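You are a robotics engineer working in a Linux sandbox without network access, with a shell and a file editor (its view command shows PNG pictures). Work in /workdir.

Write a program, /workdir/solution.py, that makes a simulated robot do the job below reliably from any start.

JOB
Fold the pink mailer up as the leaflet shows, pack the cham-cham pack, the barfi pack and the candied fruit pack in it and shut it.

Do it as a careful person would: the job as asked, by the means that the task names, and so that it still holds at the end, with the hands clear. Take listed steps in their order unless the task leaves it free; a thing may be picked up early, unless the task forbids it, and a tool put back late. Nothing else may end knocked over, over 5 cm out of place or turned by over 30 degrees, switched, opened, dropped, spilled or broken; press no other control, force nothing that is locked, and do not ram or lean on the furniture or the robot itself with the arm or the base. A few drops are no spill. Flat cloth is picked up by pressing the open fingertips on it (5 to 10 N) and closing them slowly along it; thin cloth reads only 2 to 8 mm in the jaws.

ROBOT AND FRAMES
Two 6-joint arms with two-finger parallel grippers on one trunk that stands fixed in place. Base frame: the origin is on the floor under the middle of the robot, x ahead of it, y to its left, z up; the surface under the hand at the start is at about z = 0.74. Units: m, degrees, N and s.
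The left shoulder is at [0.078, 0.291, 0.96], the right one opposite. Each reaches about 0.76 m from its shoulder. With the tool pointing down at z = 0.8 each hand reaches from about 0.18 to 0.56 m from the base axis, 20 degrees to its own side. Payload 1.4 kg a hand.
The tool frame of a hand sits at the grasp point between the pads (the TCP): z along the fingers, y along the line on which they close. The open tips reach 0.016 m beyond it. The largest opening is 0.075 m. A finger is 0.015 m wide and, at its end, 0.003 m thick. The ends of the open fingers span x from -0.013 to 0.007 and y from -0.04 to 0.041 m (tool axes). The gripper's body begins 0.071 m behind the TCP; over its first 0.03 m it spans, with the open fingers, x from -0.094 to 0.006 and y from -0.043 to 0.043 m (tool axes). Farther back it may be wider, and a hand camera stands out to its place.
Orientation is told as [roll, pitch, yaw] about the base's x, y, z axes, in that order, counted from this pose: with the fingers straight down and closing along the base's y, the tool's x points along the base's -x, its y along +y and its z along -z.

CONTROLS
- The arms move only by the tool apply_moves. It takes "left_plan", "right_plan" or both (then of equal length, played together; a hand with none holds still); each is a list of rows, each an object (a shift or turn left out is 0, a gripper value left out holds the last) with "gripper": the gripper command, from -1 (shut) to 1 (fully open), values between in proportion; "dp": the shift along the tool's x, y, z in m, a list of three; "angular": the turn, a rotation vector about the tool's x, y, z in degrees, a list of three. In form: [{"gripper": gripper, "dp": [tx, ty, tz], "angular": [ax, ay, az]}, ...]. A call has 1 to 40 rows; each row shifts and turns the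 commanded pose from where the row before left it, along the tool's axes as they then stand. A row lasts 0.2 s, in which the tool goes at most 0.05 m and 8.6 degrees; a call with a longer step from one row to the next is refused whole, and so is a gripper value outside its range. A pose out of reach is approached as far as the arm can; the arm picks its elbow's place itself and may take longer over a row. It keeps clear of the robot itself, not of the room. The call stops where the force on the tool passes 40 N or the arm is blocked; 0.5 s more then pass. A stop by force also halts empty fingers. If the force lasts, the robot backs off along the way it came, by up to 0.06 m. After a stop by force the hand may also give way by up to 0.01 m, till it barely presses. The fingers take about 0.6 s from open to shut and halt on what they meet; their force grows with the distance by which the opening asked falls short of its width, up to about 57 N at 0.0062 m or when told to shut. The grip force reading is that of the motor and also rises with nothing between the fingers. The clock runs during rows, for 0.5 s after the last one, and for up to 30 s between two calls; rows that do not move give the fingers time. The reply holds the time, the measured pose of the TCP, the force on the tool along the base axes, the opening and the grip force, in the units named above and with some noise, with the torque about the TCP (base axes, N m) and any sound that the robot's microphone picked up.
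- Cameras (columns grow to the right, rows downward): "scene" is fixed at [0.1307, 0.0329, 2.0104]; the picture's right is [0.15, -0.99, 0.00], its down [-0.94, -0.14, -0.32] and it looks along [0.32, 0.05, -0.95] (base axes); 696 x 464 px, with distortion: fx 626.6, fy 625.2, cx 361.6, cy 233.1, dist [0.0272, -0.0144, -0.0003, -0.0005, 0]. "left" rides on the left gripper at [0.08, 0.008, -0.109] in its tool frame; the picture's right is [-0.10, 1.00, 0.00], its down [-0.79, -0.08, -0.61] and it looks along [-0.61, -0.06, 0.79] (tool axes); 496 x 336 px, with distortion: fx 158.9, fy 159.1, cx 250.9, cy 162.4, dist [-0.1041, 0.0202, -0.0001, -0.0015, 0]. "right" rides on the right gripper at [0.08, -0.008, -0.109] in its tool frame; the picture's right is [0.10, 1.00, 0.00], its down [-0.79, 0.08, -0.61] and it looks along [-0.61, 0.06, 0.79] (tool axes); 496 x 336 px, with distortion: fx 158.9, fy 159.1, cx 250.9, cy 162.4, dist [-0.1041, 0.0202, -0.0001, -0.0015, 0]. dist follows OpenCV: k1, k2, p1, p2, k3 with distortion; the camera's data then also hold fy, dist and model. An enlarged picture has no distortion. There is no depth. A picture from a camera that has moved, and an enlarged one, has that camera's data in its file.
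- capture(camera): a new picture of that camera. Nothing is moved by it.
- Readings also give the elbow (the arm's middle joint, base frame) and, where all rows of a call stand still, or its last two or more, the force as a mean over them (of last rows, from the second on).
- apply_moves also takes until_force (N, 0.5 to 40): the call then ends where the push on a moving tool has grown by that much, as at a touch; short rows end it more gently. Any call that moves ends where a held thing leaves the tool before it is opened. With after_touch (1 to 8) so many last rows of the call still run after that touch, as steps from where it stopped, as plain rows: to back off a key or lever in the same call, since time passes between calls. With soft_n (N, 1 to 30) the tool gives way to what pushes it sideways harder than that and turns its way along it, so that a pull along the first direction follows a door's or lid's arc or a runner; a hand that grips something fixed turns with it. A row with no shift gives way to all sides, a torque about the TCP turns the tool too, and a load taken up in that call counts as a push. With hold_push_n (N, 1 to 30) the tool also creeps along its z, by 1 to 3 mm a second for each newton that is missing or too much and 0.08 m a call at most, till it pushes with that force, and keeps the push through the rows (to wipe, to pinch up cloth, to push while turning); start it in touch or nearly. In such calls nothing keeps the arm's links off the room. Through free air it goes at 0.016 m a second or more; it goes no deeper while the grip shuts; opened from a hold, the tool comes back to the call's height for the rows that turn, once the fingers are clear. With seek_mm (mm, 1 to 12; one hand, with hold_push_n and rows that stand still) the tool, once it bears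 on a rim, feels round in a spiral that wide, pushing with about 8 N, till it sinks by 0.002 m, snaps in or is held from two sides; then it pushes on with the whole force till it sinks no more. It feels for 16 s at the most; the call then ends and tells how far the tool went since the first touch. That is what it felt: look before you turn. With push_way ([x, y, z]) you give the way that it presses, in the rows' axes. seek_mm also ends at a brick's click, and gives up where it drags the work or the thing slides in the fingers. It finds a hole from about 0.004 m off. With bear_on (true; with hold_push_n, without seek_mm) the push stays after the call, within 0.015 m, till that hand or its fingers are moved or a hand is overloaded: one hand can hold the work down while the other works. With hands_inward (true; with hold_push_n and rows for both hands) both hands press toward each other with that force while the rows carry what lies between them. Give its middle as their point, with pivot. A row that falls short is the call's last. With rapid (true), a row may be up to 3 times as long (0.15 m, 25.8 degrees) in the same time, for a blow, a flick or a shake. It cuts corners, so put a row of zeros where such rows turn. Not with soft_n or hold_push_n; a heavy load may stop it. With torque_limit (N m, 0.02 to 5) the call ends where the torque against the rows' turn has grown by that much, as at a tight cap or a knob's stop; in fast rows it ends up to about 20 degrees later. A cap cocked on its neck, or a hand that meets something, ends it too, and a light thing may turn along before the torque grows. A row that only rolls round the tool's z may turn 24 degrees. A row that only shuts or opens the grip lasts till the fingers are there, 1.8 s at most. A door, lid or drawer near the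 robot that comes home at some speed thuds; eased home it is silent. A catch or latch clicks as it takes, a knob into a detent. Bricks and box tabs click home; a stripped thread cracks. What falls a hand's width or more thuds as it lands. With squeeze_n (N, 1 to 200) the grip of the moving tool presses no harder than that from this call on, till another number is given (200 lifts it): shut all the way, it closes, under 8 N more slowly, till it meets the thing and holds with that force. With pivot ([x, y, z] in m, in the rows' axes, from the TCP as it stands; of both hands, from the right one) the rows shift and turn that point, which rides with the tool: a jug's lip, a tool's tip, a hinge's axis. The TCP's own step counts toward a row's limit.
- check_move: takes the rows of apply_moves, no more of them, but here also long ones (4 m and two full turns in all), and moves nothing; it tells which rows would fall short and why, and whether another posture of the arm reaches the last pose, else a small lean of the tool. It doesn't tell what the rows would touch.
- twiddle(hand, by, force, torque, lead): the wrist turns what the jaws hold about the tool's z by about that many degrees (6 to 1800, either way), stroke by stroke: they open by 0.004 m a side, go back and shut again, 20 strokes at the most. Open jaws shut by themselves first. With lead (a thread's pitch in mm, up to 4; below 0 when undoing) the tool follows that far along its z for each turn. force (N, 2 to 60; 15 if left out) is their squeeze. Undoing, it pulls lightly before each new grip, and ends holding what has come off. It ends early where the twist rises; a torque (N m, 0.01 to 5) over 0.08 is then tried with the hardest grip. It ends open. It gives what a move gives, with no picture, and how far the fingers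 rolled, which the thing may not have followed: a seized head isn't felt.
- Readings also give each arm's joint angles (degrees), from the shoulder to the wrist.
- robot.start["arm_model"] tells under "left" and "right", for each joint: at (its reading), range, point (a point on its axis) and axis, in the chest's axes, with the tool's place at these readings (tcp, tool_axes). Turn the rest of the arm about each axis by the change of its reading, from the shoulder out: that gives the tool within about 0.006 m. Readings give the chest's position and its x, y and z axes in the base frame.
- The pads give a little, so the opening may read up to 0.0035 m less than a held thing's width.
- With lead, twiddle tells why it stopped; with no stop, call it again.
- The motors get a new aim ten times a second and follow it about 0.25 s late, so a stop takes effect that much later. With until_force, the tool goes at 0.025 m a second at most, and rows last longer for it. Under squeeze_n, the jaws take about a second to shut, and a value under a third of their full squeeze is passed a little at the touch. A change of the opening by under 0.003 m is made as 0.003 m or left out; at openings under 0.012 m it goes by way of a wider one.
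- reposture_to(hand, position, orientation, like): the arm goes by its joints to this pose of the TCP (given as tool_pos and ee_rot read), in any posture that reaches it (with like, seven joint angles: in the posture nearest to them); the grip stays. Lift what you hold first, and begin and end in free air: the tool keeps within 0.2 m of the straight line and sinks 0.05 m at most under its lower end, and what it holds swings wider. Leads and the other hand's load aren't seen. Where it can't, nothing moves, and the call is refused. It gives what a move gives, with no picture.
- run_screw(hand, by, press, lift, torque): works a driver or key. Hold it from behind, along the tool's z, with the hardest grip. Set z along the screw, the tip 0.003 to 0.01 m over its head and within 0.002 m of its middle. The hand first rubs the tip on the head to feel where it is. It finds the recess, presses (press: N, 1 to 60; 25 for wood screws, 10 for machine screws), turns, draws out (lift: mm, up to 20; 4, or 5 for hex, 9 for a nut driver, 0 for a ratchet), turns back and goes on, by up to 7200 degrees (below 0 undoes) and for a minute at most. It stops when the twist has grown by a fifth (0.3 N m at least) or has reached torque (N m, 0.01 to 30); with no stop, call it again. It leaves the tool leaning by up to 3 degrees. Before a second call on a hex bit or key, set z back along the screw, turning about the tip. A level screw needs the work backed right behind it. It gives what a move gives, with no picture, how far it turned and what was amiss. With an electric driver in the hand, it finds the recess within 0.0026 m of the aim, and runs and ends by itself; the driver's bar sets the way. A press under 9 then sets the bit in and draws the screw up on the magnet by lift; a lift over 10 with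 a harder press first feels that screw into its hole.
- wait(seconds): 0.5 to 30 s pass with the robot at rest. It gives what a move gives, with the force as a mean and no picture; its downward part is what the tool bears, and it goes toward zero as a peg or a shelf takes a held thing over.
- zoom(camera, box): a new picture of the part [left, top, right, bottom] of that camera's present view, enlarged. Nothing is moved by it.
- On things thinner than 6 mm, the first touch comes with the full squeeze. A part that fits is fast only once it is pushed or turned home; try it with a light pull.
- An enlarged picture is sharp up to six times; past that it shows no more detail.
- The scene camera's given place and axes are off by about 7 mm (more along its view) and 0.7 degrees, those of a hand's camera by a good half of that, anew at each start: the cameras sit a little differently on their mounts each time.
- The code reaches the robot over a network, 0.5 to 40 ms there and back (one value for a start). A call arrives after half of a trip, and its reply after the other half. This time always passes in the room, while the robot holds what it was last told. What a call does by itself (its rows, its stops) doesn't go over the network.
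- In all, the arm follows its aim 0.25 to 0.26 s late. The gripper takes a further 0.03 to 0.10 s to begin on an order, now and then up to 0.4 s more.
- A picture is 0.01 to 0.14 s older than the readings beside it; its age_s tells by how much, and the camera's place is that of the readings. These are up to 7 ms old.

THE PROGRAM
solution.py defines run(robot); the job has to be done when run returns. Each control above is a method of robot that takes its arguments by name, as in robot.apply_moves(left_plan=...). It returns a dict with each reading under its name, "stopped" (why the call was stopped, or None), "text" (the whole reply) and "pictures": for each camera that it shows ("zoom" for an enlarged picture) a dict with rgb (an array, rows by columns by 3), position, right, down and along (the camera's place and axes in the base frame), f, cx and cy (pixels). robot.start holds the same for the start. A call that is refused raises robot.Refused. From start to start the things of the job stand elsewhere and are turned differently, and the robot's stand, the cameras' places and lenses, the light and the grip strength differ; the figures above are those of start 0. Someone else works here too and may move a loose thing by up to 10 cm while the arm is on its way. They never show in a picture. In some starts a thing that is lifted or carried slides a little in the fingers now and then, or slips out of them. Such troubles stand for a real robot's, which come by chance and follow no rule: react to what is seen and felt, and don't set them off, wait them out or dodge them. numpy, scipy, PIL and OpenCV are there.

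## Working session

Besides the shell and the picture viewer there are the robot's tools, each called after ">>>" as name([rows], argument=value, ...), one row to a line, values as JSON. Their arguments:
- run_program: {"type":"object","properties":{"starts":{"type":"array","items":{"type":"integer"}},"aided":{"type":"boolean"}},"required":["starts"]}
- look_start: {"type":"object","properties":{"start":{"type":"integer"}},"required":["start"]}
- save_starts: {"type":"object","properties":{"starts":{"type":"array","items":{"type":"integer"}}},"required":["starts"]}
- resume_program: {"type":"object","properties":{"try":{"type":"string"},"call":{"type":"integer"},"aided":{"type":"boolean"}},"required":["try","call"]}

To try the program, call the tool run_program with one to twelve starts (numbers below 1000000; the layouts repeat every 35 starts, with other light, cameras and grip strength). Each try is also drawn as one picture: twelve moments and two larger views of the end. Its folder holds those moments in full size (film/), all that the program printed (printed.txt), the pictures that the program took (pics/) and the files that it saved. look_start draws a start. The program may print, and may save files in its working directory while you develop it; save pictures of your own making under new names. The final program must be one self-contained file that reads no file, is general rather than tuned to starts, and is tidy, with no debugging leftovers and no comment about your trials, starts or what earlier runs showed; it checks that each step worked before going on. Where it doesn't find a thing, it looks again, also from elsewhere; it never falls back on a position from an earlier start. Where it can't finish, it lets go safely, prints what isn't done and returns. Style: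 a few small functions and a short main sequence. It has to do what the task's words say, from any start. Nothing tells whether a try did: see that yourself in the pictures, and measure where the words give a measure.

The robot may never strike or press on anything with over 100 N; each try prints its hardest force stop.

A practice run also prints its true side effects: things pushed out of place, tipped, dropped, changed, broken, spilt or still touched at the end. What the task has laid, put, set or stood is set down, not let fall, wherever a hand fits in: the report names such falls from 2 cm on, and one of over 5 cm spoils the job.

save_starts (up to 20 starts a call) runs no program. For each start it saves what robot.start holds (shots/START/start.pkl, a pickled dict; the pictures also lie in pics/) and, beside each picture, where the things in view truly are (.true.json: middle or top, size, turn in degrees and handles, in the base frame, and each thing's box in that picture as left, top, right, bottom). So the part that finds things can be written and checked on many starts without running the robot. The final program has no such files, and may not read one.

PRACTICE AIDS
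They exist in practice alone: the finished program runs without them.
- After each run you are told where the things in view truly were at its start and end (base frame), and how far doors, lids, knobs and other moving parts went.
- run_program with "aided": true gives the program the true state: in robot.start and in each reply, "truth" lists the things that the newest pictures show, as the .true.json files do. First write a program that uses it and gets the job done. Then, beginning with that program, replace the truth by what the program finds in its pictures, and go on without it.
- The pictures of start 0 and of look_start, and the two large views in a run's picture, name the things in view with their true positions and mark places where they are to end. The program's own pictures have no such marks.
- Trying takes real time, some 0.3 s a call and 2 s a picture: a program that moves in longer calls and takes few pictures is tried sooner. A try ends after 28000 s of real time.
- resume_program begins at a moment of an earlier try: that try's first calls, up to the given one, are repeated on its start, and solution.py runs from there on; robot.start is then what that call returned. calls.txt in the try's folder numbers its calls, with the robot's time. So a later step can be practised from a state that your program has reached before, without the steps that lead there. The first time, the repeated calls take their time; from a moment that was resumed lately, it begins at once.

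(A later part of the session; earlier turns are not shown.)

>>> run_program(starts=[74,101,70,72,73,75,76,77,78,80,81,82], aided=true)

```text
start 74: the program ran to its end; ended at 741 s after 331 calls; force stops 0; side effects: none; picture: runs/092_start74/film.png
truly, at the start (base frame, m): pink mailer middle [0.413, -0.038, 0.741], turned -68.0 degrees; cham-cham pack middle [0.364, -0.327, 0.752], turned 31.0 degrees; pink mailer inside top [0.416, -0.036, 0.743], turned -68.0 degrees; barfi pack middle [0.533, 0.194, 0.75], turned 72.0 degrees; candied fruit pack middle [0.507, -0.348, 0.75], turned 49.0 degrees; pink mailer left wall top middle [0.356, 0.101, 0.741], turned to -0.0 degrees (shut 90.0, open 0.0); pink mailer left outer wall middle [0.368, 0.071, 0.741], turned to -0.0 degrees (shut 90.0, open 0.0); pink mailer left inner wall middle [0.344, 0.13, 0.741], turned to -0.0 degrees (shut 90.0, open 0.0); pink mailer left front ear middle [0.299, 0.032, 0.741], turned to -0.0 degrees (shut 90.0, open 0.0); pink mailer left back ear middle [0.445, 0.091, 0.741], turned to 0.0 degrees (shut 90.0, open 0.0); pink mailer right front ear middle [0.38, -0.167, 0.741], turned to -0.0 degrees (shut 90.0, open 0.0); pink mailer front wall middle [0.338, -0.068, 0.741], turned to 0.0 degrees (shut 90.0, open 0.0); steel leg sleeve middle [0.372, -0.427, 0.773], turned -90.0 degrees; brass pillar sleeve middle [0.424, -0.427, 0.789], turned -90.0 degrees; pink mailer back wall middle [0.487, -0.007, 0.741], turned to -0.0 degrees (shut 90.0, open 0.0); pink mailer right wall top middle [0.469, -0.177, 0.741], turned to -0.0 degrees (shut 90.0, open 0.0)
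truly, at the end (base frame, m): pink mailer right wall top middle [0.451, -0.105, 0.799], turned to 91.7 degrees (shut 90.0, open 0.0); pink mailer left wall top middle [0.457, 0.065, 0.799], turned to 93.3 degrees (shut 90.0, open 0.0); pink mailer right outer wall middle [0.451, -0.108, 0.771], turned to 89.5 degrees (shut 90.0, open 0.0); pink mailer right lid wing middle [0.452, -0.096, 0.776], turned to 91.9 degrees (shut 90.0, open 0.0); pink mailer left outer wall middle [0.457, 0.069, 0.771], turned to 89.5 degrees (shut 90.0, open 0.0); pink mailer right inner wall middle [0.451, -0.101, 0.771], turned to 87.6 degrees (shut 90.0, open 0.0); pink mailer left lid wing middle [0.457, 0.057, 0.776], turned to 90.4 degrees (shut 90.0, open 0.0); pink mailer left inner wall middle [0.457, 0.061, 0.771], turned to 86.0 degrees (shut 90.0, open 0.0); brass pillar sleeve middle [0.424, -0.427, 0.789], turned -90.0 degrees; pink mailer lid middle [0.454, -0.02, 0.797], turned to 91.4 degrees (shut 90.0, open 0.0); steel leg sleeve middle [0.372, -0.427, 0.773], turned -90.0 degrees; pink mailer front wall middle [0.402, -0.018, 0.77], turned to 89.1 degrees (shut 90.0, open 0.0); pink mailer tuck flap middle [0.405, -0.018, 0.769], turned to 88.2 degrees (shut 90.0, open 0.0); pink mailer back wall middle [0.505, -0.022, 0.771], turned to 91.3 degrees (shut 90.0, open 0.0); brass pillar sleeve middle [0.424, -0.482, 0.789], turned -90.0 degrees; steel leg sleeve middle [0.372, -0.482, 0.773], turned -90.0 degrees
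truly, parts that move: pink mailer left wall top turns from 90 (shut) to 0 (open) degrees: -0 at the start, -0 to 98.1 on the way, 93.3 at the end; pink mailer left outer wall turns from 90 (shut) to 0 (open) degrees: -0 at the start, -0 to 90.4 on the way, 89.5 at the end; pink mailer left inner wall turns from 90 (shut) to 0 (open) degrees: -0 at the start, -0 to 111.5 on the way, 86 at the end; pink mailer left front ear turns from 90 (shut) to 0 (open) degrees: -0 at the start, -17 to 155.7 on the way, 89.4 at the end; pink mailer left back ear turns from 90 (shut) to 0 (open) degrees: 0 at the start, 0 to 164.9 on the way, 89.4 at the end; pink mailer right front ear turns from 90 (shut) to 0 (open) degrees: -0 at the start, -17 to 154.8 on the way, 89.4 at the end; pink mailer front wall turns from 90 (shut) to 0 (open) degrees: 0 at the start, 0 to 142.5 on the way, 89.1 at the end; pink mailer back wall turns from 90 (shut) to 0 (open) degrees: -0 at the start, -0 to 91.3 on the way, 91.3 at the end

start 101: the program ran to its end; ended at 794 s after 358 calls; force stops 0; side effects: none; picture: runs/092_start101/film.png
truly, at the start (base frame, m): pink mailer middle [0.444, 0.133, 0.741], turned -84.0 degrees; cham-cham pack middle [0.395, -0.177, 0.752], turned 145.0 degrees; pink mailer inside top [0.448, 0.133, 0.743], turned -84.0 degrees; barfi pack middle [0.357, 0.395, 0.75], turned 11.0 degrees; candied fruit pack middle [0.612, -0.038, 0.75], turned 61.0 degrees; pink mailer right front ear middle [0.376, 0.018, 0.741], turned to -0.0 degrees (shut 90.0, open 0.0); pink mailer left front ear middle [0.354, 0.231, 0.741], turned to -0.0 degrees (shut 90.0, open 0.0); pink mailer right inner wall middle [0.463, -0.047, 0.741],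 turned to -0.0 degrees (shut 90.0, open 0.0); pink mailer right wall top middle [0.459, -0.016, 0.741], turned to -0.0 degrees (shut 90.0, open 0.0); steel leg sleeve middle [0.372, -0.277, 0.773], turned -90.0 degrees; brass pillar sleeve middle [0.424, -0.277, 0.789], turned -90.0 degrees; pink mailer left outer wall middle [0.431, 0.25, 0.741], turned to -0.0 degrees (shut 90.0, open 0.0); pink mailer right outer wall middle [0.456, 0.016, 0.741], turned to -0.0 degrees (shut 90.0, open 0.0); pink mailer front wall middle [0.364, 0.125, 0.741], turned to 0.0 degrees (shut 90.0, open 0.0); pink mailer left wall top middle [0.428, 0.282, 0.741], turned to -0.0 degrees (shut 90.0, open 0.0); pink mailer left inner wall middle [0.425, 0.313, 0.741], turned to -0.0 degrees (shut 90.0, open 0.0)
truly, at the end (base frame, m): brass pillar sleeve middle [0.424, -0.277, 0.789], turned -90.0 degrees; steel leg sleeve middle [0.372, -0.277, 0.773], turned -90.0 degrees; brass pillar sleeve middle [0.424, -0.332, 0.789], turned -90.0 degrees; pink mailer right wall top middle [0.459, -0.101, 0.799], turned to 91.0 degrees (shut 90.0, open 0.0); pink mailer left wall top middle [0.462, 0.069, 0.799], turned to 93.0 degrees (shut 90.0, open 0.0); steel leg sleeve middle [0.372, -0.332, 0.773], turned -90.0 degrees; pink mailer right outer wall middle [0.459, -0.104, 0.771], turned to 89.5 degrees (shut 90.0, open 0.0); pink mailer right lid wing middle [0.46, -0.092, 0.776], turned to 91.5 degrees (shut 90.0, open 0.0); pink mailer right inner wall middle [0.459, -0.097, 0.771], turned to 88.3 degrees (shut 90.0, open 0.0); pink mailer left outer wall middle [0.462, 0.073, 0.771], turned to 89.5 degrees (shut 90.0, open 0.0); pink mailer left lid wing middle [0.462, 0.061, 0.776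], turned to 90.7 degrees (shut 90.0, open 0.0); pink mailer left inner wall middle [0.461, 0.065, 0.771], turned to 86.3 degrees (shut 90.0, open 0.0); brass pillar sleeve middle [0.424, -0.387, 0.789], turned -90.0 degrees; steel leg sleeve middle [0.372, -0.387, 0.773], turned -90.0 degrees; peg board middle [0.398, -0.357, 0.754], turned -90.0 degrees; pink mailer lid middle [0.461, -0.016, 0.797], turned to 91.3 degrees (shut 90.0, open 0.0)
truly, parts that move: pink mailer right front ear turns from 90 (shut) to 0 (open) degrees: -0 at the start, -14.2 to 154.4 on the way, 89.4 at the end; pink mailer left front ear turns from 90 (shut) to 0 (open) degrees: -0 at the start, -14.2 to 154.6 on the way, 89.4 at the end; pink mailer right inner wall turns from 90 (shut) to 0 (open) degrees: -0 at the start, -0 to 111 on the way, 88.3 at the end; pink mailer right wall top turns from 90 (shut) to 0 (open) degrees: -0 at the start, -0.1 to 93 on the way, 91 at the end; pink mailer left outer wall turns from 90 (shut) to 0 (open) degrees: -0 at the start, -0 to 90.5 on the way, 89.5 at the end; pink mailer right outer wall turns from 90 (shut) to 0 (open) degrees: -0 at the start, -0 to 90.5 on the way, 89.5 at the end; pink mailer front wall turns from 90 (shut) to 0 (open) degrees: 0 at the start, 0 to 141.6 on the way, 89.1 at the end; pink mailer left wall top turns from 90 (shut) to 0 (open) degrees: -0 at the start, -0 to 98.3 on the way, 93 at the end

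start 70: the program ran to its end; ended at 909 s after 396 calls; force stops 0; side effects: none; picture: runs/092_start70/film.png
truly, at the start (base frame, m): pink mailer middle [0.466, 0.049, 0.741], turned 37.0 degrees; cham-cham pack middle [0.556, -0.168, 0.752], turned 93.0 degrees; pink mailer inside top [0.464, 0.052, 0.743], turned 37.0 degrees; barfi pack middle [0.458, 0.37, 0.75], turned -36.0 degrees; candied fruit pack middle [0.713, 0.017, 0.75], turned -84.0 degrees; pink mailer tuck flap middle [0.326, 0.237, 0.741], turned to -0.0 degrees (shut 90.0, open 0.0); pink mailer lid middle [0.371, 0.177, 0.741], turned to -0.0 degrees (shut 90.0, open 0.0); pink mailer left lid wing middle [0.292, 0.118, 0.741], turned to 0.0 degrees (shut 90.0, open 0.0); pink mailer right lid wing middle [0.449, 0.235, 0.741], turned to 0.0 degrees (shut 90.0, open 0.0); pink mailer back wall middle [0.418, 0.113, 0.741], turned to -0.0 degrees (shut 90.0, open 0.0); pink mailer left back ear middle [0.333, 0.048, 0.741], turned to 0.0 degrees (shut 90.0, open 0.0); pink mailer right back ear middle [0.505, 0.176, 0.741], turned to 0.0 degrees (shut 90.0, open 0.0); pink mailer left inner wall middle [0.321, -0.06, 0.741], turned to -0.0 degrees (shut 90.0, open 0.0); pink mailer left wall top middle [0.346, -0.041, 0.741], turned to -0.0 degrees (shut 90.0, open 0.0); pink mailer left outer wall middle [0.372, -0.021, 0.741], turned to -0.0 degrees (shut 90.0, open 0.0); pink mailer right outer wall middle [0.56, 0.119, 0.741], turned to -0.0 degrees (shut 90.0, open 0.0)
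truly, at the end (base frame, m): brass pillar sleeve middle [0.424, -0.327, 0.789], turned -90.0 degrees; pink mailer right wall top middle [0.459, -0.095, 0.799], turned to 91.5 degrees (shut 90.0, open 0.0); pink mailer left wall top middle [0.462, 0.075, 0.799], turned to 93.3 degrees (shut 90.0, open 0.0); steel leg sleeve middle [0.372, -0.327, 0.773], turned -90.0 degrees; pink mailer right outer wall middle [0.459, -0.098, 0.771], turned to 89.5 degrees (shut 90.0, open 0.0); pink mailer left outer wall middle [0.462, 0.079, 0.771], turned to 89.5 degrees (shut 90.0, open 0.0); pink mailer right lid wing middle [0.46, -0.085, 0.776], turned to 94.2 degrees (shut 90.0, open 0.0); pink mailer right inner wall middle [0.459, -0.091, 0.771], turned to 87.8 degrees (shut 90.0, open 0.0); pink mailer left lid wing middle [0.462, 0.066, 0.776], turned to 92.9 degrees (shut 90.0, open 0.0); pink mailer left inner wall middle [0.461, 0.072, 0.771], turned to 86.0 degrees (shut 90.0, open 0.0); brass pillar sleeve middle [0.424, -0.382, 0.789], turned -90.0 degrees; steel leg sleeve middle [0.372, -0.382, 0.773], turned -90.0 degrees; pink mailer lid middle [0.46, -0.01, 0.797], turned to 91.3 degrees (shut 90.0, open 0.0); brass pillar sleeve middle [0.424, -0.437, 0.789], turned -90.0 degrees; pink mailer front wall middle [0.408, -0.009, 0.77], turned to 89.1 degrees (shut 90.0, open 0.0); pink mailer tuck flap middle [0.411, -0.009, 0.769], turned to 88.2 degrees (shut 90.0, open 0.0)
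truly, parts that move: pink mailer tuck flap turns from 90 (shut) to 0 (open) degrees: -0 at the start, -0 to 125 on the way, 88.2 at the end; pink mailer lid turns from 90 (shut) to 0 (open) degrees: -0 at the start, -1 to 91.4 on the way, 91.3 at the end; pink mailer left lid wing turns from 90 (shut) to 0 (open) degrees: 0 at the start, -0.1 to 167.3 on the way, 92.9 at the end; pink mailer right lid wing turns from 90 (shut) to 0 (open) degrees: 0 at the start, -0.2 to 169.9 on the way, 94.2 at the end; pink mailer back wall turns from 90 (shut) to 0 (open) degrees: -0 at the start, -0 to 91.3 on the way, 91.3 at the end; pink mailer left back ear turns from 90 (shut) to 0 (open) degrees: 0 at the start, 0 to 162.3 on the way, 89.5 at the end; pink mailer right back ear turns from 90 (shut) to 0 (open) degrees: 0 at the start, 0 to 159.1 on the way, 89.4 at the end; pink mailer left inner wall turns from 90 (shut) to 0 (open) degrees: -0 at the start, -0 to 109.9 on the way, 86 at the end

start 72: the program ran to its end; ended at 750 s after 348 calls; force stops 0; side effects: none; picture: runs/092_start72/film.png
truly, at the start (base frame, m): pink mailer middle [0.372, 0.053, 0.741], turned -72.0 degrees; cham-cham pack middle [0.293, -0.192, 0.752], turned -70.0 degrees; pink mailer inside top [0.376, 0.054, 0.743], turned -72.0 degrees; barfi pack middle [0.355, 0.402, 0.75], turned -179.0 degrees; candied fruit pack middle [0.56, -0.109, 0.75], turned -150.0 degrees; pink mailer right front ear middle [0.331, -0.074, 0.741], turned to -0.0 degrees (shut 90.0, open 0.0); pink mailer left inner wall middle [0.314, 0.225, 0.741], turned to -0.0 degrees (shut 90.0, open 0.0); pink mailer left wall top middle [0.324, 0.195, 0.741], turned to -0.0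 degrees (shut 90.0, open 0.0); pink mailer left outer wall middle [0.335, 0.164, 0.741], turned to -0.0 degrees (shut 90.0, open 0.0); pink mailer left back ear middle [0.413, 0.18, 0.741], turned to 0.0 degrees (shut 90.0, open 0.0); pink mailer right outer wall middle [0.409, -0.059, 0.741], turned to -0.0 degrees (shut 90.0, open 0.0); pink mailer right wall top middle [0.419, -0.089, 0.741], turned to -0.0 degrees (shut 90.0, open 0.0); pink mailer right inner wall middle [0.429, -0.119, 0.741], turned to -0.0 degrees (shut 90.0, open 0.0); pink mailer front wall middle [0.296, 0.027, 0.741], turned to 0.0 degrees (shut 90.0, open 0.0); pink mailer left front ear middle [0.263, 0.13, 0.741], turned to -0.0 degrees (shut 90.0, open 0.0); pink mailer left lid wing middle [0.492, 0.196, 0.741], turned to 0.0 degrees (shut 90.0, open 0.0)
truly, at the end (base frame, m): brass pillar sleeve middle [0.374, -0.327, 0.789], turned -90.0 degrees; pink mailer right wall top middle [0.458, -0.088, 0.799], turned to 91.5 degrees (shut 90.0, open 0.0); pink mailer left wall top middle [0.453, 0.082, 0.799], turned to 93.3 degrees (shut 90.0, open 0.0); pink mailer right outer wall middle [0.458, -0.091, 0.771], turned to 89.5 degrees (shut 90.0, open 0.0); steel leg sleeve middle [0.322, -0.327, 0.773], turned -90.0 degrees; pink mailer left outer wall middle [0.453, 0.086, 0.771], turned to 89.5 degrees (shut 90.0, open 0.0); pink mailer right lid wing middle [0.459, -0.079, 0.776], turned to 92.6 degrees (shut 90.0, open 0.0); pink mailer right inner wall middle [0.458, -0.084, 0.771], turned to 87.8 degrees (shut 90.0, open 0.0); pink mailer left lid wing middle [0.454, 0.073, 0.776], turned to 92.9 degrees (shut 90.0, open 0.0); pink mailer left inner wall middle [0.453,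 0.079, 0.771], turned to 86.0 degrees (shut 90.0, open 0.0); brass pillar sleeve middle [0.374, -0.382, 0.789], turned -90.0 degrees; steel leg sleeve middle [0.322, -0.382, 0.773], turned -90.0 degrees; pink mailer lid middle [0.456, -0.003, 0.797], turned to 91.5 degrees (shut 90.0, open 0.0); pink mailer front wall middle [0.404, -0.004, 0.77], turned to 89.3 degrees (shut 90.0, open 0.0); brass pillar sleeve middle [0.374, -0.437, 0.789], turned -90.0 degrees; peg board middle [0.348, -0.407, 0.754], turned -90.0 degrees
truly, parts that move: pink mailer right front ear turns from 90 (shut) to 0 (open) degrees: -0 at the start, -14 to 155.6 on the way, 89.4 at the end; pink mailer left inner wall turns from 90 (shut) to 0 (open) degrees: -0 at the start, -0 to 110.7 on the way, 86 at the end; pink mailer left wall top turns from 90 (shut) to 0 (open) degrees: -0 at the start, -0 to 98 on the way, 93.3 at the end; pink mailer left outer wall turns from 90 (shut) to 0 (open) degrees: -0 at the start, -0 to 90.4 on the way, 89.5 at the end; pink mailer left back ear turns from 90 (shut) to 0 (open) degrees: 0 at the start, 0 to 163.5 on the way, 89.4 at the end; pink mailer right outer wall turns from 90 (shut) to 0 (open) degrees: -0 at the start, -0 to 90.5 on the way, 89.5 at the end; pink mailer right wall top turns from 90 (shut) to 0 (open) degrees: -0 at the start, -0 to 93.4 on the way, 91.5 at the end; pink mailer right inner wall turns from 90 (shut) to 0 (open) degrees: -0 at the start, -0 to 111.3 on the way, 87.8 at the end

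start 73: the program ran to its end; ended at 748 s after 331 calls; force stops 0; side effects: none; picture: runs/092_start73/film.png
truly, at the start (base frame, m): pink mailer middle [0.412, -0.028, 0.741], turned 165.0 degrees; cham-cham pack middle [0.324, -0.349, 0.752], turned -160.0 degrees; pink mailer inside top [0.411, -0.032, 0.743], turned 165.0 degrees; barfi pack middle [0.337, 0.26, 0.75], turned 59.0 degrees; candied fruit pack middle [0.549, -0.364, 0.75], turned 98.0 degrees; pink mailer right front ear middle [0.328, 0.076, 0.741], turned to -0.0 degrees (shut 90.0, open 0.0); pink mailer tuck flap middle [0.353, -0.255, 0.741], turned to -0.0 degrees (shut 90.0, open 0.0); pink mailer lid middle [0.372, -0.182, 0.741], turned to -0.0 degrees (shut 90.0, open 0.0); pink mailer right outer wall middle [0.298, 0.002, 0.741], turned to -0.0 degrees (shut 90.0, open 0.0); pink mailer left lid wing middle [0.467, -0.207, 0.741], turned to 0.0 degrees (shut 90.0, open 0.0); pink mailer right wall top middle [0.267, 0.01, 0.741], turned to -0.0 degrees (shut 90.0, open 0.0); pink mailer right inner wall middle [0.237, 0.018, 0.741], turned to -0.0 degrees (shut 90.0, open 0.0); pink mailer front wall middle [0.432, 0.05, 0.741], turned to 0.0 degrees (shut 90.0, open 0.0); pink mailer right lid wing middle [0.277, -0.158, 0.741], turned to 0.0 degrees (shut 90.0, open 0.0); pink mailer back wall middle [0.392, -0.106, 0.741], turned to -0.0 degrees (shut 90.0, open 0.0); brass pillar sleeve middle [0.374, -0.427, 0.789], turned -90.0 degrees
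truly, at the end (base frame, m): pink mailer right wall top middle [0.48, -0.09, 0.799], turned to 92.4 degrees (shut 90.0, open 0.0); pink mailer left wall top middle [0.477, 0.08, 0.799], turned to 93.0 degrees (shut 90.0, open 0.0); pink mailer right outer wall middle [0.48, -0.093, 0.771], turned to 89.5 degrees (shut 90.0, open 0.0); pink mailer right lid wing middle [0.481, -0.081, 0.776], turned to 92.9 degrees (shut 90.0, open 0.0); pink mailer right inner wall middle [0.48, -0.086, 0.771], turned to 86.9 degrees (shut 90.0, open 0.0); pink mailer left outer wall middle [0.477, 0.084, 0.771], turned to 89.5 degrees (shut 90.0, open 0.0); pink mailer left lid wing middle [0.478, 0.071, 0.776], turned to 94.0 degrees (shut 90.0, open 0.0); pink mailer left inner wall middle [0.477, 0.076, 0.771], turned to 86.3 degrees (shut 90.0, open 0.0); pink mailer lid middle [0.479, -0.005, 0.797], turned to 91.4 degrees (shut 90.0, open 0.0); brass pillar sleeve middle [0.374, -0.427, 0.789], turned -90.0 degrees; pink mailer front wall middle [0.426, -0.006, 0.77], turned to 89.2 degrees (shut 90.0, open 0.0); pink mailer tuck flap middle [0.429, -0.006, 0.769], turned to 88.1 degrees (shut 90.0, open 0.0); steel leg sleeve middle [0.322, -0.427, 0.773], turned -90.0 degrees; pink mailer back wall middle [0.529, -0.004, 0.771], turned to 91.2 degrees (shut 90.0, open 0.0); brass pillar sleeve middle [0.374, -0.482, 0.789], turned -90.0 degrees; steel leg sleeve middle [0.322, -0.482, 0.773], turned -90.0 degrees
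truly, parts that move: pink mailer right front ear turns from 90 (shut) to 0 (open) degrees: -0 at the start, -19 to 155.6 on the way, 89.4 at the end; pink mailer tuck flap turns from 90 (shut) to 0 (open) degrees: -0 at the start, -1.2 to 112 on the way, 88.1 at the end; pink mailer lid turns from 90 (shut) to 0 (open) degrees: -0 at the start, -1.2 to 91.4 on the way, 91.4 at the end; pink mailer right outer wall turns from 90 (shut) to 0 (open) degrees: -0 at the start, -0 to 90.5 on the way, 89.5 at the end; pink mailer left lid wing turns from 90 (shut) to 0 (open) degrees: 0 at the start, 0 to 172 on the way, 94 at the end; pink mailer right wall top turns from 90 (shut) to 0 (open) degrees: -0 at the start, -0 to 94 on the way, 92.4 at the end; pink mailer right inner wall turns from 90 (shut) to 0 (open) degrees: -0 at the start, -0 to 110.9 on the way, 86.9 at the end; pink mailer front wall turns from 90 (shut) to 0 (open) degrees: 0 at the start, 0 to 143.2 on the way, 89.2 at the end

start 75: the program ran to its end; ended at 784 s after 363 calls; force stops 0; side effects: none; picture: runs/092_start75/film.png
truly, at the start (base frame, m): pink mailer middle [0.369, 0.021, 0.741], turned -51.0 degrees; cham-cham pack middle [0.406, -0.297, 0.752], turned -169.0 degrees; pink mailer inside top [0.373, 0.023, 0.743], turned -51.0 degrees; barfi pack middle [0.303, 0.25, 0.75], turned -108.0 degrees; candied fruit pack middle [0.604, -0.27, 0.75], turned -76.0 degrees; pink mailer left outer wall middle [0.296, 0.112, 0.741], turned to -0.0 degrees (shut 90.0, open 0.0); pink mailer left wall top middle [0.275, 0.137, 0.741], turned to -0.0 degrees (shut 90.0, open 0.0); pink mailer left back ear middle [0.364, 0.154, 0.741], turned to 0.0 degrees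 (shut 90.0, open 0.0); pink mailer left inner wall middle [0.256, 0.162, 0.741], turned to -0.0 degrees (shut 90.0, open 0.0); pink mailer left front ear middle [0.24, 0.055, 0.741], turned to -0.0 degrees (shut 90.0, open 0.0); pink mailer right front ear middle [0.375, -0.113, 0.741], turned to -0.0 degrees (shut 90.0, open 0.0); pink mailer back wall middle [0.432, 0.071, 0.741], turned to -0.0 degrees (shut 90.0, open 0.0); pink mailer left lid wing middle [0.432, 0.197, 0.741], turned to 0.0 degrees (shut 90.0, open 0.0); pink mailer front wall middle [0.307, -0.03, 0.741], turned to 0.0 degrees (shut 90.0, open 0.0); brass pillar sleeve middle [0.374, -0.427, 0.789], turned -90.0 degrees; pink mailer right wall top middle [0.463, -0.096, 0.741], turned to -0.0 degrees (shut 90.0, open 0.0)
truly, at the end (base frame, m): pink mailer right wall top middle [0.476, -0.09, 0.799], turned to 91.6 degrees (shut 90.0, open 0.0); pink mailer left wall top middle [0.479, 0.081, 0.799], turned to 93.5 degrees (shut 90.0, open 0.0); pink mailer right outer wall middle [0.476, -0.093, 0.771], turned to 89.5 degrees (shut 90.0, open 0.0); pink mailer left outer wall middle [0.479, 0.084, 0.771], turned to 89.5 degrees (shut 90.0, open 0.0); pink mailer right lid wing middle [0.477, -0.081, 0.776], turned to 91.9 degrees (shut 90.0, open 0.0); pink mailer right inner wall middle [0.476, -0.086, 0.771], turned to 87.7 degrees (shut 90.0, open 0.0); pink mailer left lid wing middle [0.479, 0.072, 0.776], turned to 91.8 degrees (shut 90.0, open 0.0); pink mailer left inner wall middle [0.479, 0.077, 0.771], turned to 85.8 degrees (shut 90.0, open 0.0); pink mailer lid middle [0.478, -0.004, 0.797], turned to 91.4 degrees (shut 90.0, open 0.0); brass pillar sleeve middle [0.374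, -0.427, 0.789], turned -90.0 degrees; pink mailer front wall middle [0.426, -0.004, 0.77], turned to 89.2 degrees (shut 90.0, open 0.0); pink mailer tuck flap middle [0.429, -0.004, 0.769], turned to 88.2 degrees (shut 90.0, open 0.0); steel leg sleeve middle [0.322, -0.427, 0.773], turned -90.0 degrees; pink mailer back wall middle [0.528, -0.005, 0.771], turned to 91.3 degrees (shut 90.0, open 0.0); brass pillar sleeve middle [0.374, -0.482, 0.789], turned -90.0 degrees; steel leg sleeve middle [0.322, -0.482, 0.773], turned -90.0 degrees
truly, parts that move: pink mailer left outer wall turns from 90 (shut) to 0 (open) degrees: -0 at the start, -0 to 90.4 on the way, 89.5 at the end; pink mailer left wall top turns from 90 (shut) to 0 (open) degrees: -0 at the start, -0 to 93.7 on the way, 93.5 at the end; pink mailer left back ear turns from 90 (shut) to 0 (open) degrees: 0 at the start, 0 to 164.9 on the way, 89.5 at the end; pink mailer left inner wall turns from 90 (shut) to 0 (open) degrees: -0 at the start, -0 to 110.9 on the way, 85.8 at the end; pink mailer left front ear turns from 90 (shut) to 0 (open) degrees: -0 at the start, -11.6 to 153.3 on the way, 89.4 at the end; pink mailer right front ear turns from 90 (shut) to 0 (open) degrees: -0 at the start, -11.6 to 156.8 on the way, 89.4 at the end; pink mailer back wall turns from 90 (shut) to 0 (open) degrees: -0 at the start, -0 to 91.3 on the way, 91.3 at the end; pink mailer left lid wing turns from 90 (shut) to 0 (open) degrees: 0 at the start, 0 to 168.6 on the way, 91.8 at the end

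start 76: the program ran to its end; ended at 750 s after 365 calls; force stops 0; side effects: none; picture: runs/092_start76/film.png
truly, at the start (base frame, m): pink mailer middle [0.404, 0.012, 0.741], turned -19.0 degrees; cham-cham pack middle [0.4, -0.165, 0.752], turned 75.0 degrees; pink mailer inside top [0.406, 0.016, 0.743], turned -19.0 degrees; barfi pack middle [0.414, 0.311, 0.75], turned -128.0 degrees; candied fruit pack middle [0.603, -0.171, 0.75], turned 109.0 degrees; pink mailer left back ear middle [0.329, 0.122, 0.741], turned to 0.0 degrees (shut 90.0, open 0.0); pink mailer left outer wall middle [0.293, 0.051, 0.741], turned to -0.0 degrees (shut 90.0, open 0.0); pink mailer left wall top middle [0.263, 0.062, 0.741], turned to -0.0 degrees (shut 90.0, open 0.0); pink mailer left lid wing middle [0.365, 0.195, 0.741], turned to 0.0 degrees (shut 90.0, open 0.0); pink mailer left inner wall middle [0.233, 0.072, 0.741], turned to -0.0 degrees (shut 90.0, open 0.0); pink mailer back wall middle [0.431, 0.088, 0.741], turned to -0.0 degrees (shut 90.0, open 0.0); press spindle middle [0.348, -0.492, 0.786], turned 90.0 degrees; steel leg sleeve middle [0.322, -0.437, 0.773], turned -90.0 degrees; brass pillar sleeve middle [0.374, -0.437, 0.789], turned -90.0 degrees; pink mailer lid middle [0.457, 0.162, 0.741], turned to -0.0 degrees (shut 90.0, open 0.0); pink mailer left front ear middle [0.277, -0.027, 0.741], turned to -0.0 degrees (shut 90.0, open 0.0)
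truly, at the end (base frame, m): pink mailer middle [0.411, 0.016, 0.741], turned -91.0 degrees; cham-cham pack middle [0.422, 0.01, 0.755], turned -92.0 degrees; pink mailer inside top [0.415, 0.016, 0.743], turned -91.0 degrees; barfi pack middle [0.421, 0.047, 0.777], turned 90.0 degrees; candied fruit pack middle [0.581, -0.183, 0.75], turned 20.0 degrees; pink mailer left lid wing middle [0.466, 0.113, 0.85], turned to 0.5 degrees (shut 90.0, open 0.0); pink mailer tuck flap middle [0.465, 0.015, 0.925], turned to 0.0 degrees (shut 90.0, open 0.0); pink mailer right lid wing middle [0.462, -0.083, 0.85], turned to 0.7 degrees (shut 90.0, open 0.0); pink mailer left wall top middle [0.413, 0.101, 0.799], turned to 93.0 degrees (shut 90.0, open 0.0); pink mailer lid middle [0.464, 0.015, 0.849], turned to -0.3 degrees (shut 90.0, open 0.0); brass pillar sleeve middle [0.374, -0.327, 0.789], turned -90.0 degrees; pink mailer right wall top middle [0.409, -0.069, 0.799], turned to 92.1 degrees (shut 90.0, open 0.0); pink mailer left outer wall middle [0.413, 0.105, 0.771], turned to 89.5 degrees (shut 90.0, open 0.0); pink mailer left inner wall middle [0.413, 0.098, 0.771], turned to 86.3 degrees (shut 90.0, open 0.0); brass pillar sleeve middle [0.374, -0.382, 0.789], turned -90.0 degrees; steel leg sleeve middle [0.322, -0.327, 0.773], turned -90.0 degrees
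truly, parts that move: pink mailer left back ear turns from 90 (shut) to 0 (open) degrees: 0 at the start, 0 to 165.3 on the way, 89.4 at the end; pink mailer left outer wall turns from 90 (shut) to 0 (open) degrees: -0 at the start, -0 to 90.5 on the way, 89.5 at the end; pink mailer left wall top turns from 90 (shut) to 0 (open) degrees: -0 at the start, -0 to 96.3 on the way, 93 at the end; pink mailer left lid wing turns from 90 (shut) to 0 (open) degrees: 0 at the start, 0 to 0.5 on the way, 0.5 at the end; pink mailer left inner wall turns from 90 (shut) to 0 (open) degrees: -0 at the start, -0 to 111.7 on the way, 86.3 at the end; pink mailer back wall turns from 90 (shut) to 0 (open) degrees: -0 at the start, -0 to 89.4 on the way, 89.4 at the end; pink mailer lid turns from 90 (shut) to 0 (open) degrees: -0 at the start, -0.3 to 0.1 on the way, -0.3 at the end; pink mailer left front ear turns from 90 (shut) to 0 (open) degrees: -0 at the start, -18.7 to 153.6 on the way, 89.4 at the end
given up: the candied fruit pack could not be put in

start 77: the program ran to its end; ended at 756 s after 335 calls; force stops 0; side effects: none; picture: runs/092_start77/film.png
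truly, at the start (base frame, m): pink mailer middle [0.303, -0.181, 0.741], turned -62.0 degrees; cham-cham pack middle [0.28, -0.388, 0.752], turned 30.0 degrees; pink mailer inside top [0.307, -0.179, 0.743], turned -62.0 degrees; barfi pack middle [0.349, 0.21, 0.75], turned 77.0 degrees; candied fruit pack middle [0.522, -0.27, 0.75], turned -12.0 degrees; pink mailer right front ear middle [0.285, -0.313, 0.741], turned to -0.0 degrees (shut 90.0, open 0.0); pink mailer left wall top middle [0.232, -0.049, 0.741], turned to -0.0 degrees (shut 90.0, open 0.0); pink mailer left inner wall middle [0.217, -0.021, 0.741], turned to -0.0 degrees (shut 90.0, open 0.0); pink mailer left back ear middle [0.322, -0.049, 0.741], turned to 0.0 degrees (shut 90.0, open 0.0); pink mailer left outer wall middle [0.248, -0.078, 0.741], turned to -0.0 degrees (shut 90.0, open 0.0); pink mailer right outer wall middle [0.359, -0.285, 0.741], turned to -0.0 degrees (shut 90.0, open 0.0); pink mailer right wall top middle [0.374, -0.313, 0.741], turned to -0.0 degrees (shut 90.0, open 0.0); pink mailer front wall middle [0.233, -0.219, 0.741], turned to 0.0 degrees (shut 90.0, open 0.0); pink mailer right inner wall middle [0.389, -0.341, 0.741], turned to -0.0 degrees (shut 90.0, open 0.0); pink mailer left lid wing middle [0.398, -0.019, 0.741], turned to 0.0 degrees (shut 90.0, open 0.0); brass pillar sleeve middle [0.324, -0.477, 0.789], turned -90.0 degrees
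truly, at the end (base frame, m): pink mailer middle [0.444, -0.015, 0.741], turned -91.0 degrees; pink mailer right wall top middle [0.442, -0.1, 0.799], turned to 91.1 degrees (shut 90.0, open 0.0); pink mailer left wall top middle [0.445, 0.07, 0.799], turned to 93.0 degrees (shut 90.0, open 0.0); pink mailer right outer wall middle [0.442, -0.104, 0.771], turned to 89.5 degrees (shut 90.0, open 0.0); pink mailer right lid wing middle [0.444, -0.091, 0.776], turned to 91.8 degrees (shut 90.0, open 0.0); pink mailer right inner wall middle [0.442, -0.096, 0.771], turned to 88.2 degrees (shut 90.0, open 0.0); pink mailer left outer wall middle [0.446, 0.074, 0.771], turned to 89.5 degrees (shut 90.0, open 0.0); pink mailer left lid wing middle [0.446, 0.062, 0.776], turned to 90.9 degrees (shut 90.0, open 0.0); pink mailer left inner wall middle [0.445, 0.066, 0.771], turned to 86.3 degrees (shut 90.0, open 0.0); pink mailer lid middle [0.444, -0.015, 0.797], turned to 91.5 degrees (shut 90.0, open 0.0); pink mailer front wall middle [0.392, -0.014, 0.77], turned to 89.3 degrees (shut 90.0, open 0.0); pink mailer back wall middle [0.495, -0.016, 0.771], turned to 91.2 degrees (shut 90.0, open 0.0); brass pillar sleeve middle [0.324, -0.477, 0.789], turned -90.0 degrees; steel leg sleeve middle [0.272, -0.477, 0.773], turned -90.0 degrees; brass pillar sleeve middle [0.324, -0.532, 0.789], turned -90.0 degrees; mailer leaflet middle [0.712, -0.035, 0.877], turned -75.0 degrees
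truly, parts that move: pink mailer right front ear turns from 90 (shut) to 0 (open) degrees: -0 at the start, -13.8 to 155.3 on the way, 89.4 at the end; pink mailer left wall top turns from 90 (shut) to 0 (open) degrees: -0 at the start, -0 to 98 on the way, 93 at the end; pink mailer left inner wall turns from 90 (shut) to 0 (open) degrees: -0 at the start, -0 to 110.9 on the way, 86.3 at the end; pink mailer left back ear turns from 90 (shut) to 0 (open) degrees: 0 at the start, 0 to 160.5 on the way, 89.5 at the end; pink mailer left outer wall turns from 90 (shut) to 0 (open) degrees: -0 at the start, -0 to 90.5 on the way, 89.5 at the end; pink mailer right outer wall turns from 90 (shut) to 0 (open) degrees: -0 at the start, -0 to 90.5 on the way, 89.5 at the end; pink mailer right wall top turns from 90 (shut) to 0 (open) degrees: -0 at the start, -0 to 93.2 on the way, 91.1 at the end; pink mailer front wall turns from 90 (shut) to 0 (open) degrees: 0 at the start, 0 to 141.4 on the way, 89.3 at the end

start 78: the program ran to its end; ended at 700 s after 312 calls; force stops 0; side effects: none; picture: runs/092_start78/film.png
truly, at the start (base frame, m): pink mailer middle [0.393, 0.037, 0.741], turned -99.0 degrees; cham-cham pack middle [0.387, -0.262, 0.752], turned -119.0 degrees; pink mailer inside top [0.397, 0.036, 0.743], turned -99.0 degrees; barfi pack middle [0.347, 0.296, 0.75], turned 15.0 degrees; candied fruit pack middle [0.492, -0.25, 0.75], turned -125.0 degrees; pink mailer front wall middle [0.314, 0.049, 0.741], turned to 0.0 degrees (shut 90.0, open 0.0); pink mailer left front ear middle [0.332, 0.155, 0.741], turned to -0.0 degrees (shut 90.0, open 0.0); pink mailer left outer wall middle [0.411, 0.153, 0.741], turned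 to -0.0 degrees (shut 90.0, open 0.0); pink mailer left wall top middle [0.416, 0.185, 0.741], turned to -0.0 degrees (shut 90.0, open 0.0); pink mailer right inner wall middle [0.364, -0.142, 0.741], turned to -0.0 degrees (shut 90.0, open 0.0); pink mailer right wall top middle [0.369, -0.111, 0.741], turned to -0.0 degrees (shut 90.0, open 0.0); pink mailer right front ear middle [0.298, -0.057, 0.741], turned to -0.0 degrees (shut 90.0, open 0.0); pink mailer left inner wall middle [0.421, 0.216, 0.741], turned to -0.0 degrees (shut 90.0, open 0.0); pink mailer right outer wall middle [0.374, -0.079, 0.741], turned to -0.0 degrees (shut 90.0, open 0.0); pink mailer back wall middle [0.472, 0.024, 0.741], turned to -0.0 degrees (shut 90.0, open 0.0); pink mailer left back ear middle [0.488, 0.13, 0.741], turned to 0.0 degrees (shut 90.0, open 0.0)
truly, at the end (base frame, m): pink mailer right wall top middle [0.468, -0.088, 0.799], turned to 91.7 degrees (shut 90.0, open 0.0); pink mailer left wall top middle [0.466, 0.082, 0.799], turned to 93.3 degrees (shut 90.0, open 0.0); pink mailer right outer wall middle [0.468, -0.092, 0.771], turned to 89.5 degrees (shut 90.0, open 0.0); pink mailer left outer wall middle [0.466, 0.085, 0.771], turned to 89.5 degrees (shut 90.0, open 0.0); pink mailer right lid wing middle [0.469, -0.079, 0.776], turned to 91.9 degrees (shut 90.0, open 0.0); pink mailer right inner wall middle [0.468, -0.084, 0.771], turned to 87.6 degrees (shut 90.0, open 0.0); pink mailer left lid wing middle [0.467, 0.074, 0.776], turned to 91.2 degrees (shut 90.0, open 0.0); pink mailer left inner wall middle [0.466, 0.078, 0.771], turned to 86.0 degrees (shut 90.0, open 0.0); brass pillar sleeve middle [0.374, -0.377, 0.789], turned -90.0 degrees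; steel leg sleeve middle [0.322, -0.377, 0.773], turned -90.0 degrees; pink mailer lid middle [0.467, -0.003, 0.797], turned to 91.4 degrees (shut 90.0, open 0.0); brass pillar sleeve middle [0.374, -0.432, 0.789], turned -90.0 degrees; pink mailer front wall middle [0.415, -0.004, 0.77], turned to 89.1 degrees (shut 90.0, open 0.0); pink mailer tuck flap middle [0.418, -0.004, 0.769], turned to 88.2 degrees (shut 90.0, open 0.0); pink mailer back wall middle [0.518, -0.002, 0.771], turned to 91.3 degrees (shut 90.0, open 0.0); steel leg sleeve middle [0.322, -0.432, 0.773], turned -90.0 degrees
truly, parts that move: pink mailer front wall turns from 90 (shut) to 0 (open) degrees: 0 at the start, 0 to 142.1 on the way, 89.1 at the end; pink mailer left front ear turns from 90 (shut) to 0 (open) degrees: -0 at the start, -15.3 to 155.2 on the way, 89.4 at the end; pink mailer left outer wall turns from 90 (shut) to 0 (open) degrees: -0 at the start, -0 to 90.4 on the way, 89.5 at the end; pink mailer left wall top turns from 90 (shut) to 0 (open) degrees: -0 at the start, -0 to 93.5 on the way, 93.3 at the end; pink mailer right inner wall turns from 90 (shut) to 0 (open) degrees: -0 at the start, -0 to 110.5 on the way, 87.6 at the end; pink mailer right wall top turns from 90 (shut) to 0 (open) degrees: -0 at the start, -0 to 93.4 on the way, 91.7 at the end; pink mailer right front ear turns from 90 (shut) to 0 (open) degrees: -0 at the start, -15.3 to 155.6 on the way, 89.4 at the end; pink mailer left inner wall turns from 90 (shut) to 0 (open) degrees: -0 at the start, -0 to 111.5 on the way, 86 at the end

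start 80: the program ran to its end; ended at 780 s after 350 calls; force stops 1, the hardest at 40 N; side effects: none; picture: runs/092_start80/film.png
truly, at the start (base frame, m): pink mailer middle [0.372, 0.064, 0.741], turned -31.0 degrees; cham-cham pack middle [0.639, -0.111, 0.752], turned -177.0 degrees; pink mailer inside top [0.374, 0.067, 0.743], turned -31.0 degrees; barfi pack middle [0.32, 0.31, 0.75], turned 58.0 degrees; candied fruit pack middle [0.416, -0.185, 0.75], turned -87.0 degrees; press spindle middle [0.348, -0.492, 0.786], turned 90.0 degrees; steel leg sleeve middle [0.322, -0.437, 0.773], turned -90.0 degrees; brass pillar sleeve middle [0.374, -0.437, 0.789], turned -90.0 degrees; steel leg sleeve middle [0.322, -0.382, 0.773], turned -90.0 degrees; brass pillar sleeve middle [0.374, -0.382, 0.789], turned -90.0 degrees; steel leg sleeve middle [0.322, -0.327, 0.773], turned -90.0 degrees; brass pillar sleeve middle [0.374, -0.327, 0.789], turned -90.0 degrees; pink mailer left back ear middle [0.32, 0.186, 0.741], turned to 0.0 degrees (shut 90.0, open 0.0); peg board middle [0.348, -0.407, 0.754], turned -90.0 degrees; pink mailer left wall top middle [0.243, 0.14, 0.741], turned to -0.0 degrees (shut 90.0, open 0.0); pink mailer left outer wall middle [0.271, 0.124, 0.741], turned to -0.0 degrees (shut 90.0, open 0.0)
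truly, at the end (base frame, m): pink mailer middle [0.474, -0.013, 0.741], turned -91.0 degrees; brass pillar sleeve middle [0.374, -0.327, 0.789], turned -90.0 degrees; pink mailer right wall top middle [0.472, -0.098, 0.799], turned to 90.9 degrees (shut 90.0, open 0.0); pink mailer left wall top middle [0.475, 0.072, 0.799], turned to 93.7 degrees (shut 90.0, open 0.0); steel leg sleeve middle [0.322, -0.327, 0.773], turned -90.0 degrees; pink mailer right outer wall middle [0.472, -0.102, 0.771], turned to 89.5 degrees (shut 90.0, open 0.0); pink mailer left outer wall middle [0.475, 0.075, 0.771], turned to 89.5 degrees (shut 90.0, open 0.0); pink mailer right lid wing middle [0.473, -0.089, 0.776], turned to 92.4 degrees (shut 90.0, open 0.0); pink mailer right inner wall middle [0.472, -0.095, 0.771], turned to 88.4 degrees (shut 90.0, open 0.0); brass pillar sleeve middle [0.374, -0.382, 0.789], turned -90.0 degrees; pink mailer left lid wing middle [0.476, 0.064, 0.776], turned to 89.9 degrees (shut 90.0, open 0.0); pink mailer left inner wall middle [0.475, 0.068, 0.771], turned to 85.6 degrees (shut 90.0, open 0.0); steel leg sleeve middle [0.322, -0.382, 0.773], turned -90.0 degrees; pink mailer lid middle [0.474, -0.013, 0.797], turned to 91.4 degrees (shut 90.0, open 0.0); brass pillar sleeve middle [0.374, -0.437, 0.789], turned -90.0 degrees; pink mailer front wall middle [0.422, -0.012, 0.77], turned to 89.1 degrees (shut 90.0, open 0.0)
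truly, parts that move: pink mailer left back ear turns from 90 (shut) to 0 (open) degrees: 0 at the start, 0 to 163.7 on the way, 89.4 at the end; pink mailer left wall top turns from 90 (shut) to 0 (open) degrees: -0 at the start, -0 to 93.9 on the way, 93.7 at the end; pink mailer left outer wall turns from 90 (shut) to 0 (open) degrees: -0 at the start, -0 to 90.4 on the way, 89.5 at the end; pink mailer left lid wing turns from 90 (shut) to 0 (open) degrees: 0 at the start, 0 to 163.9 on the way, 89.9 at the end; pink mailer lid turns from 90 (shut) to 0 (open) degrees: -0 at the start, -0.9 to 91.4 on the way, 91.4 at the end; pink mailer back wall turns from 90 (shut) to 0 (open) degrees: -0 at the start, -0 to 91.3 on the way, 91.3 at the end; pink mailer left inner wall turns from 90 (shut) to 0 (open) degrees: -0 at the start, -0 to 111.3 on the way, 85.6 at the end; pink mailer right front ear turns from 90 (shut) to 0 (open) degrees: -0 at the start, -14.9 to 155.1 on the way, 89.4 at the end

start 81: the program ran to its end; ended at 780 s after 349 calls; force stops 0; side effects: none; picture: runs/092_start81/film.png
truly, at the start (base frame, m): pink mailer middle [0.293, -0.001, 0.741], turned -103.0 degrees; cham-cham pack middle [0.256, -0.298, 0.752], turned -78.0 degrees; pink mailer inside top [0.297, -0.002, 0.743], turned -103.0 degrees; barfi pack middle [0.338, 0.273, 0.75], turned 150.0 degrees; candied fruit pack middle [0.515, -0.169, 0.75], turned 149.0 degrees; pink mailer left outer wall middle [0.319, 0.114, 0.741], turned to -0.0 degrees (shut 90.0, open 0.0); pink mailer left wall top middle [0.326, 0.145, 0.741], turned to -0.0 degrees (shut 90.0, open 0.0); pink mailer left back ear middle [0.394, 0.086, 0.741], turned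 to 0.0 degrees (shut 90.0, open 0.0); pink mailer left inner wall middle [0.333, 0.176, 0.741], turned to -0.0 degrees (shut 90.0, open 0.0); pink mailer left front ear middle [0.24, 0.121, 0.741], turned to -0.0 degrees (shut 90.0, open 0.0); pink mailer back wall middle [0.372, -0.019, 0.741], turned to -0.0 degrees (shut 90.0, open 0.0); pink mailer right lid wing middle [0.427, -0.132, 0.741], turned to 0.0 degrees (shut 90.0, open 0.0); pink mailer right back ear middle [0.346, -0.123, 0.741], turned to 0.0 degrees (shut 90.0, open 0.0); pink mailer front wall middle [0.215, 0.017, 0.741], turned to 0.0 degrees (shut 90.0, open 0.0); brass pillar sleeve middle [0.324, -0.427, 0.789], turned -90.0 degrees; pink mailer right inner wall middle [0.253, -0.178, 0.741], turned to -0.0 degrees (shut 90.0, open 0.0)
truly, at the end (base frame, m): pink mailer right wall top middle [0.469, -0.091, 0.799], turned to 91.9 degrees (shut 90.0, open 0.0); pink mailer left wall top middle [0.468, 0.08, 0.799], turned to 93.3 degrees (shut 90.0, open 0.0); pink mailer right outer wall middle [0.469, -0.094, 0.771], turned to 89.5 degrees (shut 90.0, open 0.0); pink mailer left outer wall middle [0.468, 0.083, 0.771], turned to 89.5 degrees (shut 90.0, open 0.0); pink mailer right lid wing middle [0.47, -0.082, 0.776], turned to 91.8 degrees (shut 90.0, open 0.0); pink mailer right inner wall middle [0.469, -0.087, 0.771], turned to 87.4 degrees (shut 90.0, open 0.0); pink mailer left lid wing middle [0.469, 0.071, 0.776], turned to 91.4 degrees (shut 90.0, open 0.0); pink mailer left inner wall middle [0.468, 0.076, 0.771], turned to 86.0 degrees (shut 90.0, open 0.0); pink mailer lid middle [0.469, -0.005, 0.797], turned to 91.4 degrees (shut 90.0, open 0.0); pink mailer front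 wall middle [0.417, -0.006, 0.77], turned to 89.1 degrees (shut 90.0, open 0.0); brass pillar sleeve middle [0.324, -0.427, 0.789], turned -90.0 degrees; pink mailer back wall middle [0.519, -0.005, 0.771], turned to 91.3 degrees (shut 90.0, open 0.0); mailer leaflet middle [0.691, 0.088, 0.877], turned -84.0 degrees; brass pillar sleeve middle [0.324, -0.482, 0.789], turned -90.0 degrees; steel leg sleeve middle [0.272, -0.482, 0.773], turned -90.0 degrees; brass pillar sleeve middle [0.324, -0.537, 0.789], turned -90.0 degrees
truly, parts that move: pink mailer left outer wall turns from 90 (shut) to 0 (open) degrees: -0 at the start, -0 to 90.5 on the way, 89.5 at the end; pink mailer left wall top turns from 90 (shut) to 0 (open) degrees: -0 at the start, -0 to 98.3 on the way, 93.3 at the end; pink mailer left back ear turns from 90 (shut) to 0 (open) degrees: 0 at the start, 0 to 163.4 on the way, 89.4 at the end; pink mailer left inner wall turns from 90 (shut) to 0 (open) degrees: -0 at the start, -0 to 111.2 on the way, 86 at the end; pink mailer left front ear turns from 90 (shut) to 0 (open) degrees: -0 at the start, -11.8 to 154.9 on the way, 89.4 at the end; pink mailer back wall turns from 90 (shut) to 0 (open) degrees: -0 at the start, -0 to 91.3 on the way, 91.3 at the end; pink mailer right lid wing turns from 90 (shut) to 0 (open) degrees: 0 at the start, -0.5 to 167.9 on the way, 91.8 at the end; pink mailer right back ear turns from 90 (shut) to 0 (open) degrees: 0 at the start, 0 to 161.9 on the way, 89.5 at the end

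start 82: the program ran to its end; ended at 829 s after 366 calls; force stops 0; side effects: none; picture: runs/092_start82/film.png
truly, at the start (base frame, m): pink mailer middle [0.488, -0.122, 0.741], turned 18.0 degrees; cham-cham pack middle [0.504, -0.29, 0.752], turned 154.0 degrees; pink mailer inside top [0.486, -0.118, 0.743], turned 18.0 degrees; barfi pack middle [0.345, 0.262, 0.75], turned 79.0 degrees; candied fruit pack middle [0.636, -0.359, 0.75], turned 51.0 degrees; press spindle middle [0.398, -0.592, 0.786], turned 90.0 degrees; steel leg sleeve middle [0.372, -0.537, 0.773], turned -90.0 degrees; steel leg sleeve middle [0.372, -0.482, 0.773], turned -90.0 degrees; brass pillar sleeve middle [0.424, -0.537, 0.789], turned -90.0 degrees; pink mailer left lid wing middle [0.346, 0.001, 0.741], turned to 0.0 degrees (shut 90.0, open 0.0); brass pillar sleeve middle [0.424, -0.482, 0.789], turned -90.0 degrees; peg board middle [0.398, -0.507, 0.754], turned -90.0 degrees; steel leg sleeve middle [0.372, -0.427, 0.773], turned -90.0 degrees; pink mailer tuck flap middle [0.417, 0.102, 0.741], turned to -0.0 degrees (shut 90.0, open 0.0); pink mailer left back ear middle [0.361, -0.079, 0.741], turned to 0.0 degrees (shut 90.0, open 0.0); brass pillar sleeve middle [0.424, -0.427, 0.789], turned -90.0 degrees
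truly, at the end (base frame, m): pink mailer right wall top middle [0.372, -0.102, 0.799], turned to 91.3 degrees (shut 90.0, open 0.0); pink mailer left wall top middle [0.361, 0.068, 0.799], turned to 92.7 degrees (shut 90.0, open 0.0); pink mailer right outer wall middle [0.373, -0.106, 0.771], turned to 89.5 degrees (shut 90.0, open 0.0); pink mailer right lid wing middle [0.373, -0.093, 0.776], turned to 92.6 degrees (shut 90.0, open 0.0); pink mailer left outer wall middle [0.361, 0.071, 0.771], turned to 89.5 degrees (shut 90.0, open 0.0); pink mailer right inner wall middle [0.372, -0.099, 0.771], turned to 88.0 degrees (shut 90.0, open 0.0); pink mailer left lid wing middle [0.363, 0.059, 0.776], turned to 91.1 degrees (shut 90.0, open 0.0); pink mailer left inner wall middle [0.362, 0.064, 0.771], turned to 86.6 degrees (shut 90.0, open 0.0); pink mailer lid middle [0.367, -0.017, 0.797], turned to 91.5 degrees (shut 90.0, open 0.0); steel leg sleeve middle [0.372, -0.427, 0.773], turned -90.0 degrees; pink mailer front wall middle [0.315, -0.021, 0.77], turned to 89.3 degrees (shut 90.0, open 0.0); brass pillar sleeve middle [0.424, -0.427, 0.789], turned -90.0 degrees; pink mailer tuck flap middle [0.318, -0.02, 0.769], turned to 88.1 degrees (shut 90.0, open 0.0); pink mailer back wall middle [0.418, -0.014, 0.771], turned to 91.2 degrees (shut 90.0, open 0.0); steel leg sleeve middle [0.372, -0.482, 0.773], turned -90.0 degrees; brass pillar sleeve middle [0.424, -0.482, 0.789], turned -90.0 degrees
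truly, parts that move: pink mailer left lid wing turns from 90 (shut) to 0 (open) degrees: 0 at the start, 0 to 166.2 on the way, 91.1 at the end; pink mailer tuck flap turns from 90 (shut) to 0 (open) degrees: -0 at the start, -0 to 137.1 on the way, 88.1 at the end; pink mailer left back ear turns from 90 (shut) to 0 (open) degrees: 0 at the start, 0 to 159.3 on the way, 89.5 at the end; pink mailer left inner wall turns from 90 (shut) to 0 (open) degrees: -0 at the start, -0 to 111 on the way, 86.6 at the end; pink mailer left wall top turns from 90 (shut) to 0 (open) degrees: -0 at the start, -0 to 96 on the way, 92.7 at the end; pink mailer left front ear turns from 90 (shut) to 0 (open) degrees: -0 at the start, -13.7 to 155.5 on the way, 89.4 at the end; pink mailer left outer wall turns from 90 (shut) to 0 (open) degrees: -0 at the start, -0 to 90.4 on the way, 89.5 at the end; pink mailer front wall turns from 90 (shut) to 0 (open) degrees: 0 at the start, 0 to 141.4 on the way, 89.3 at the end
```

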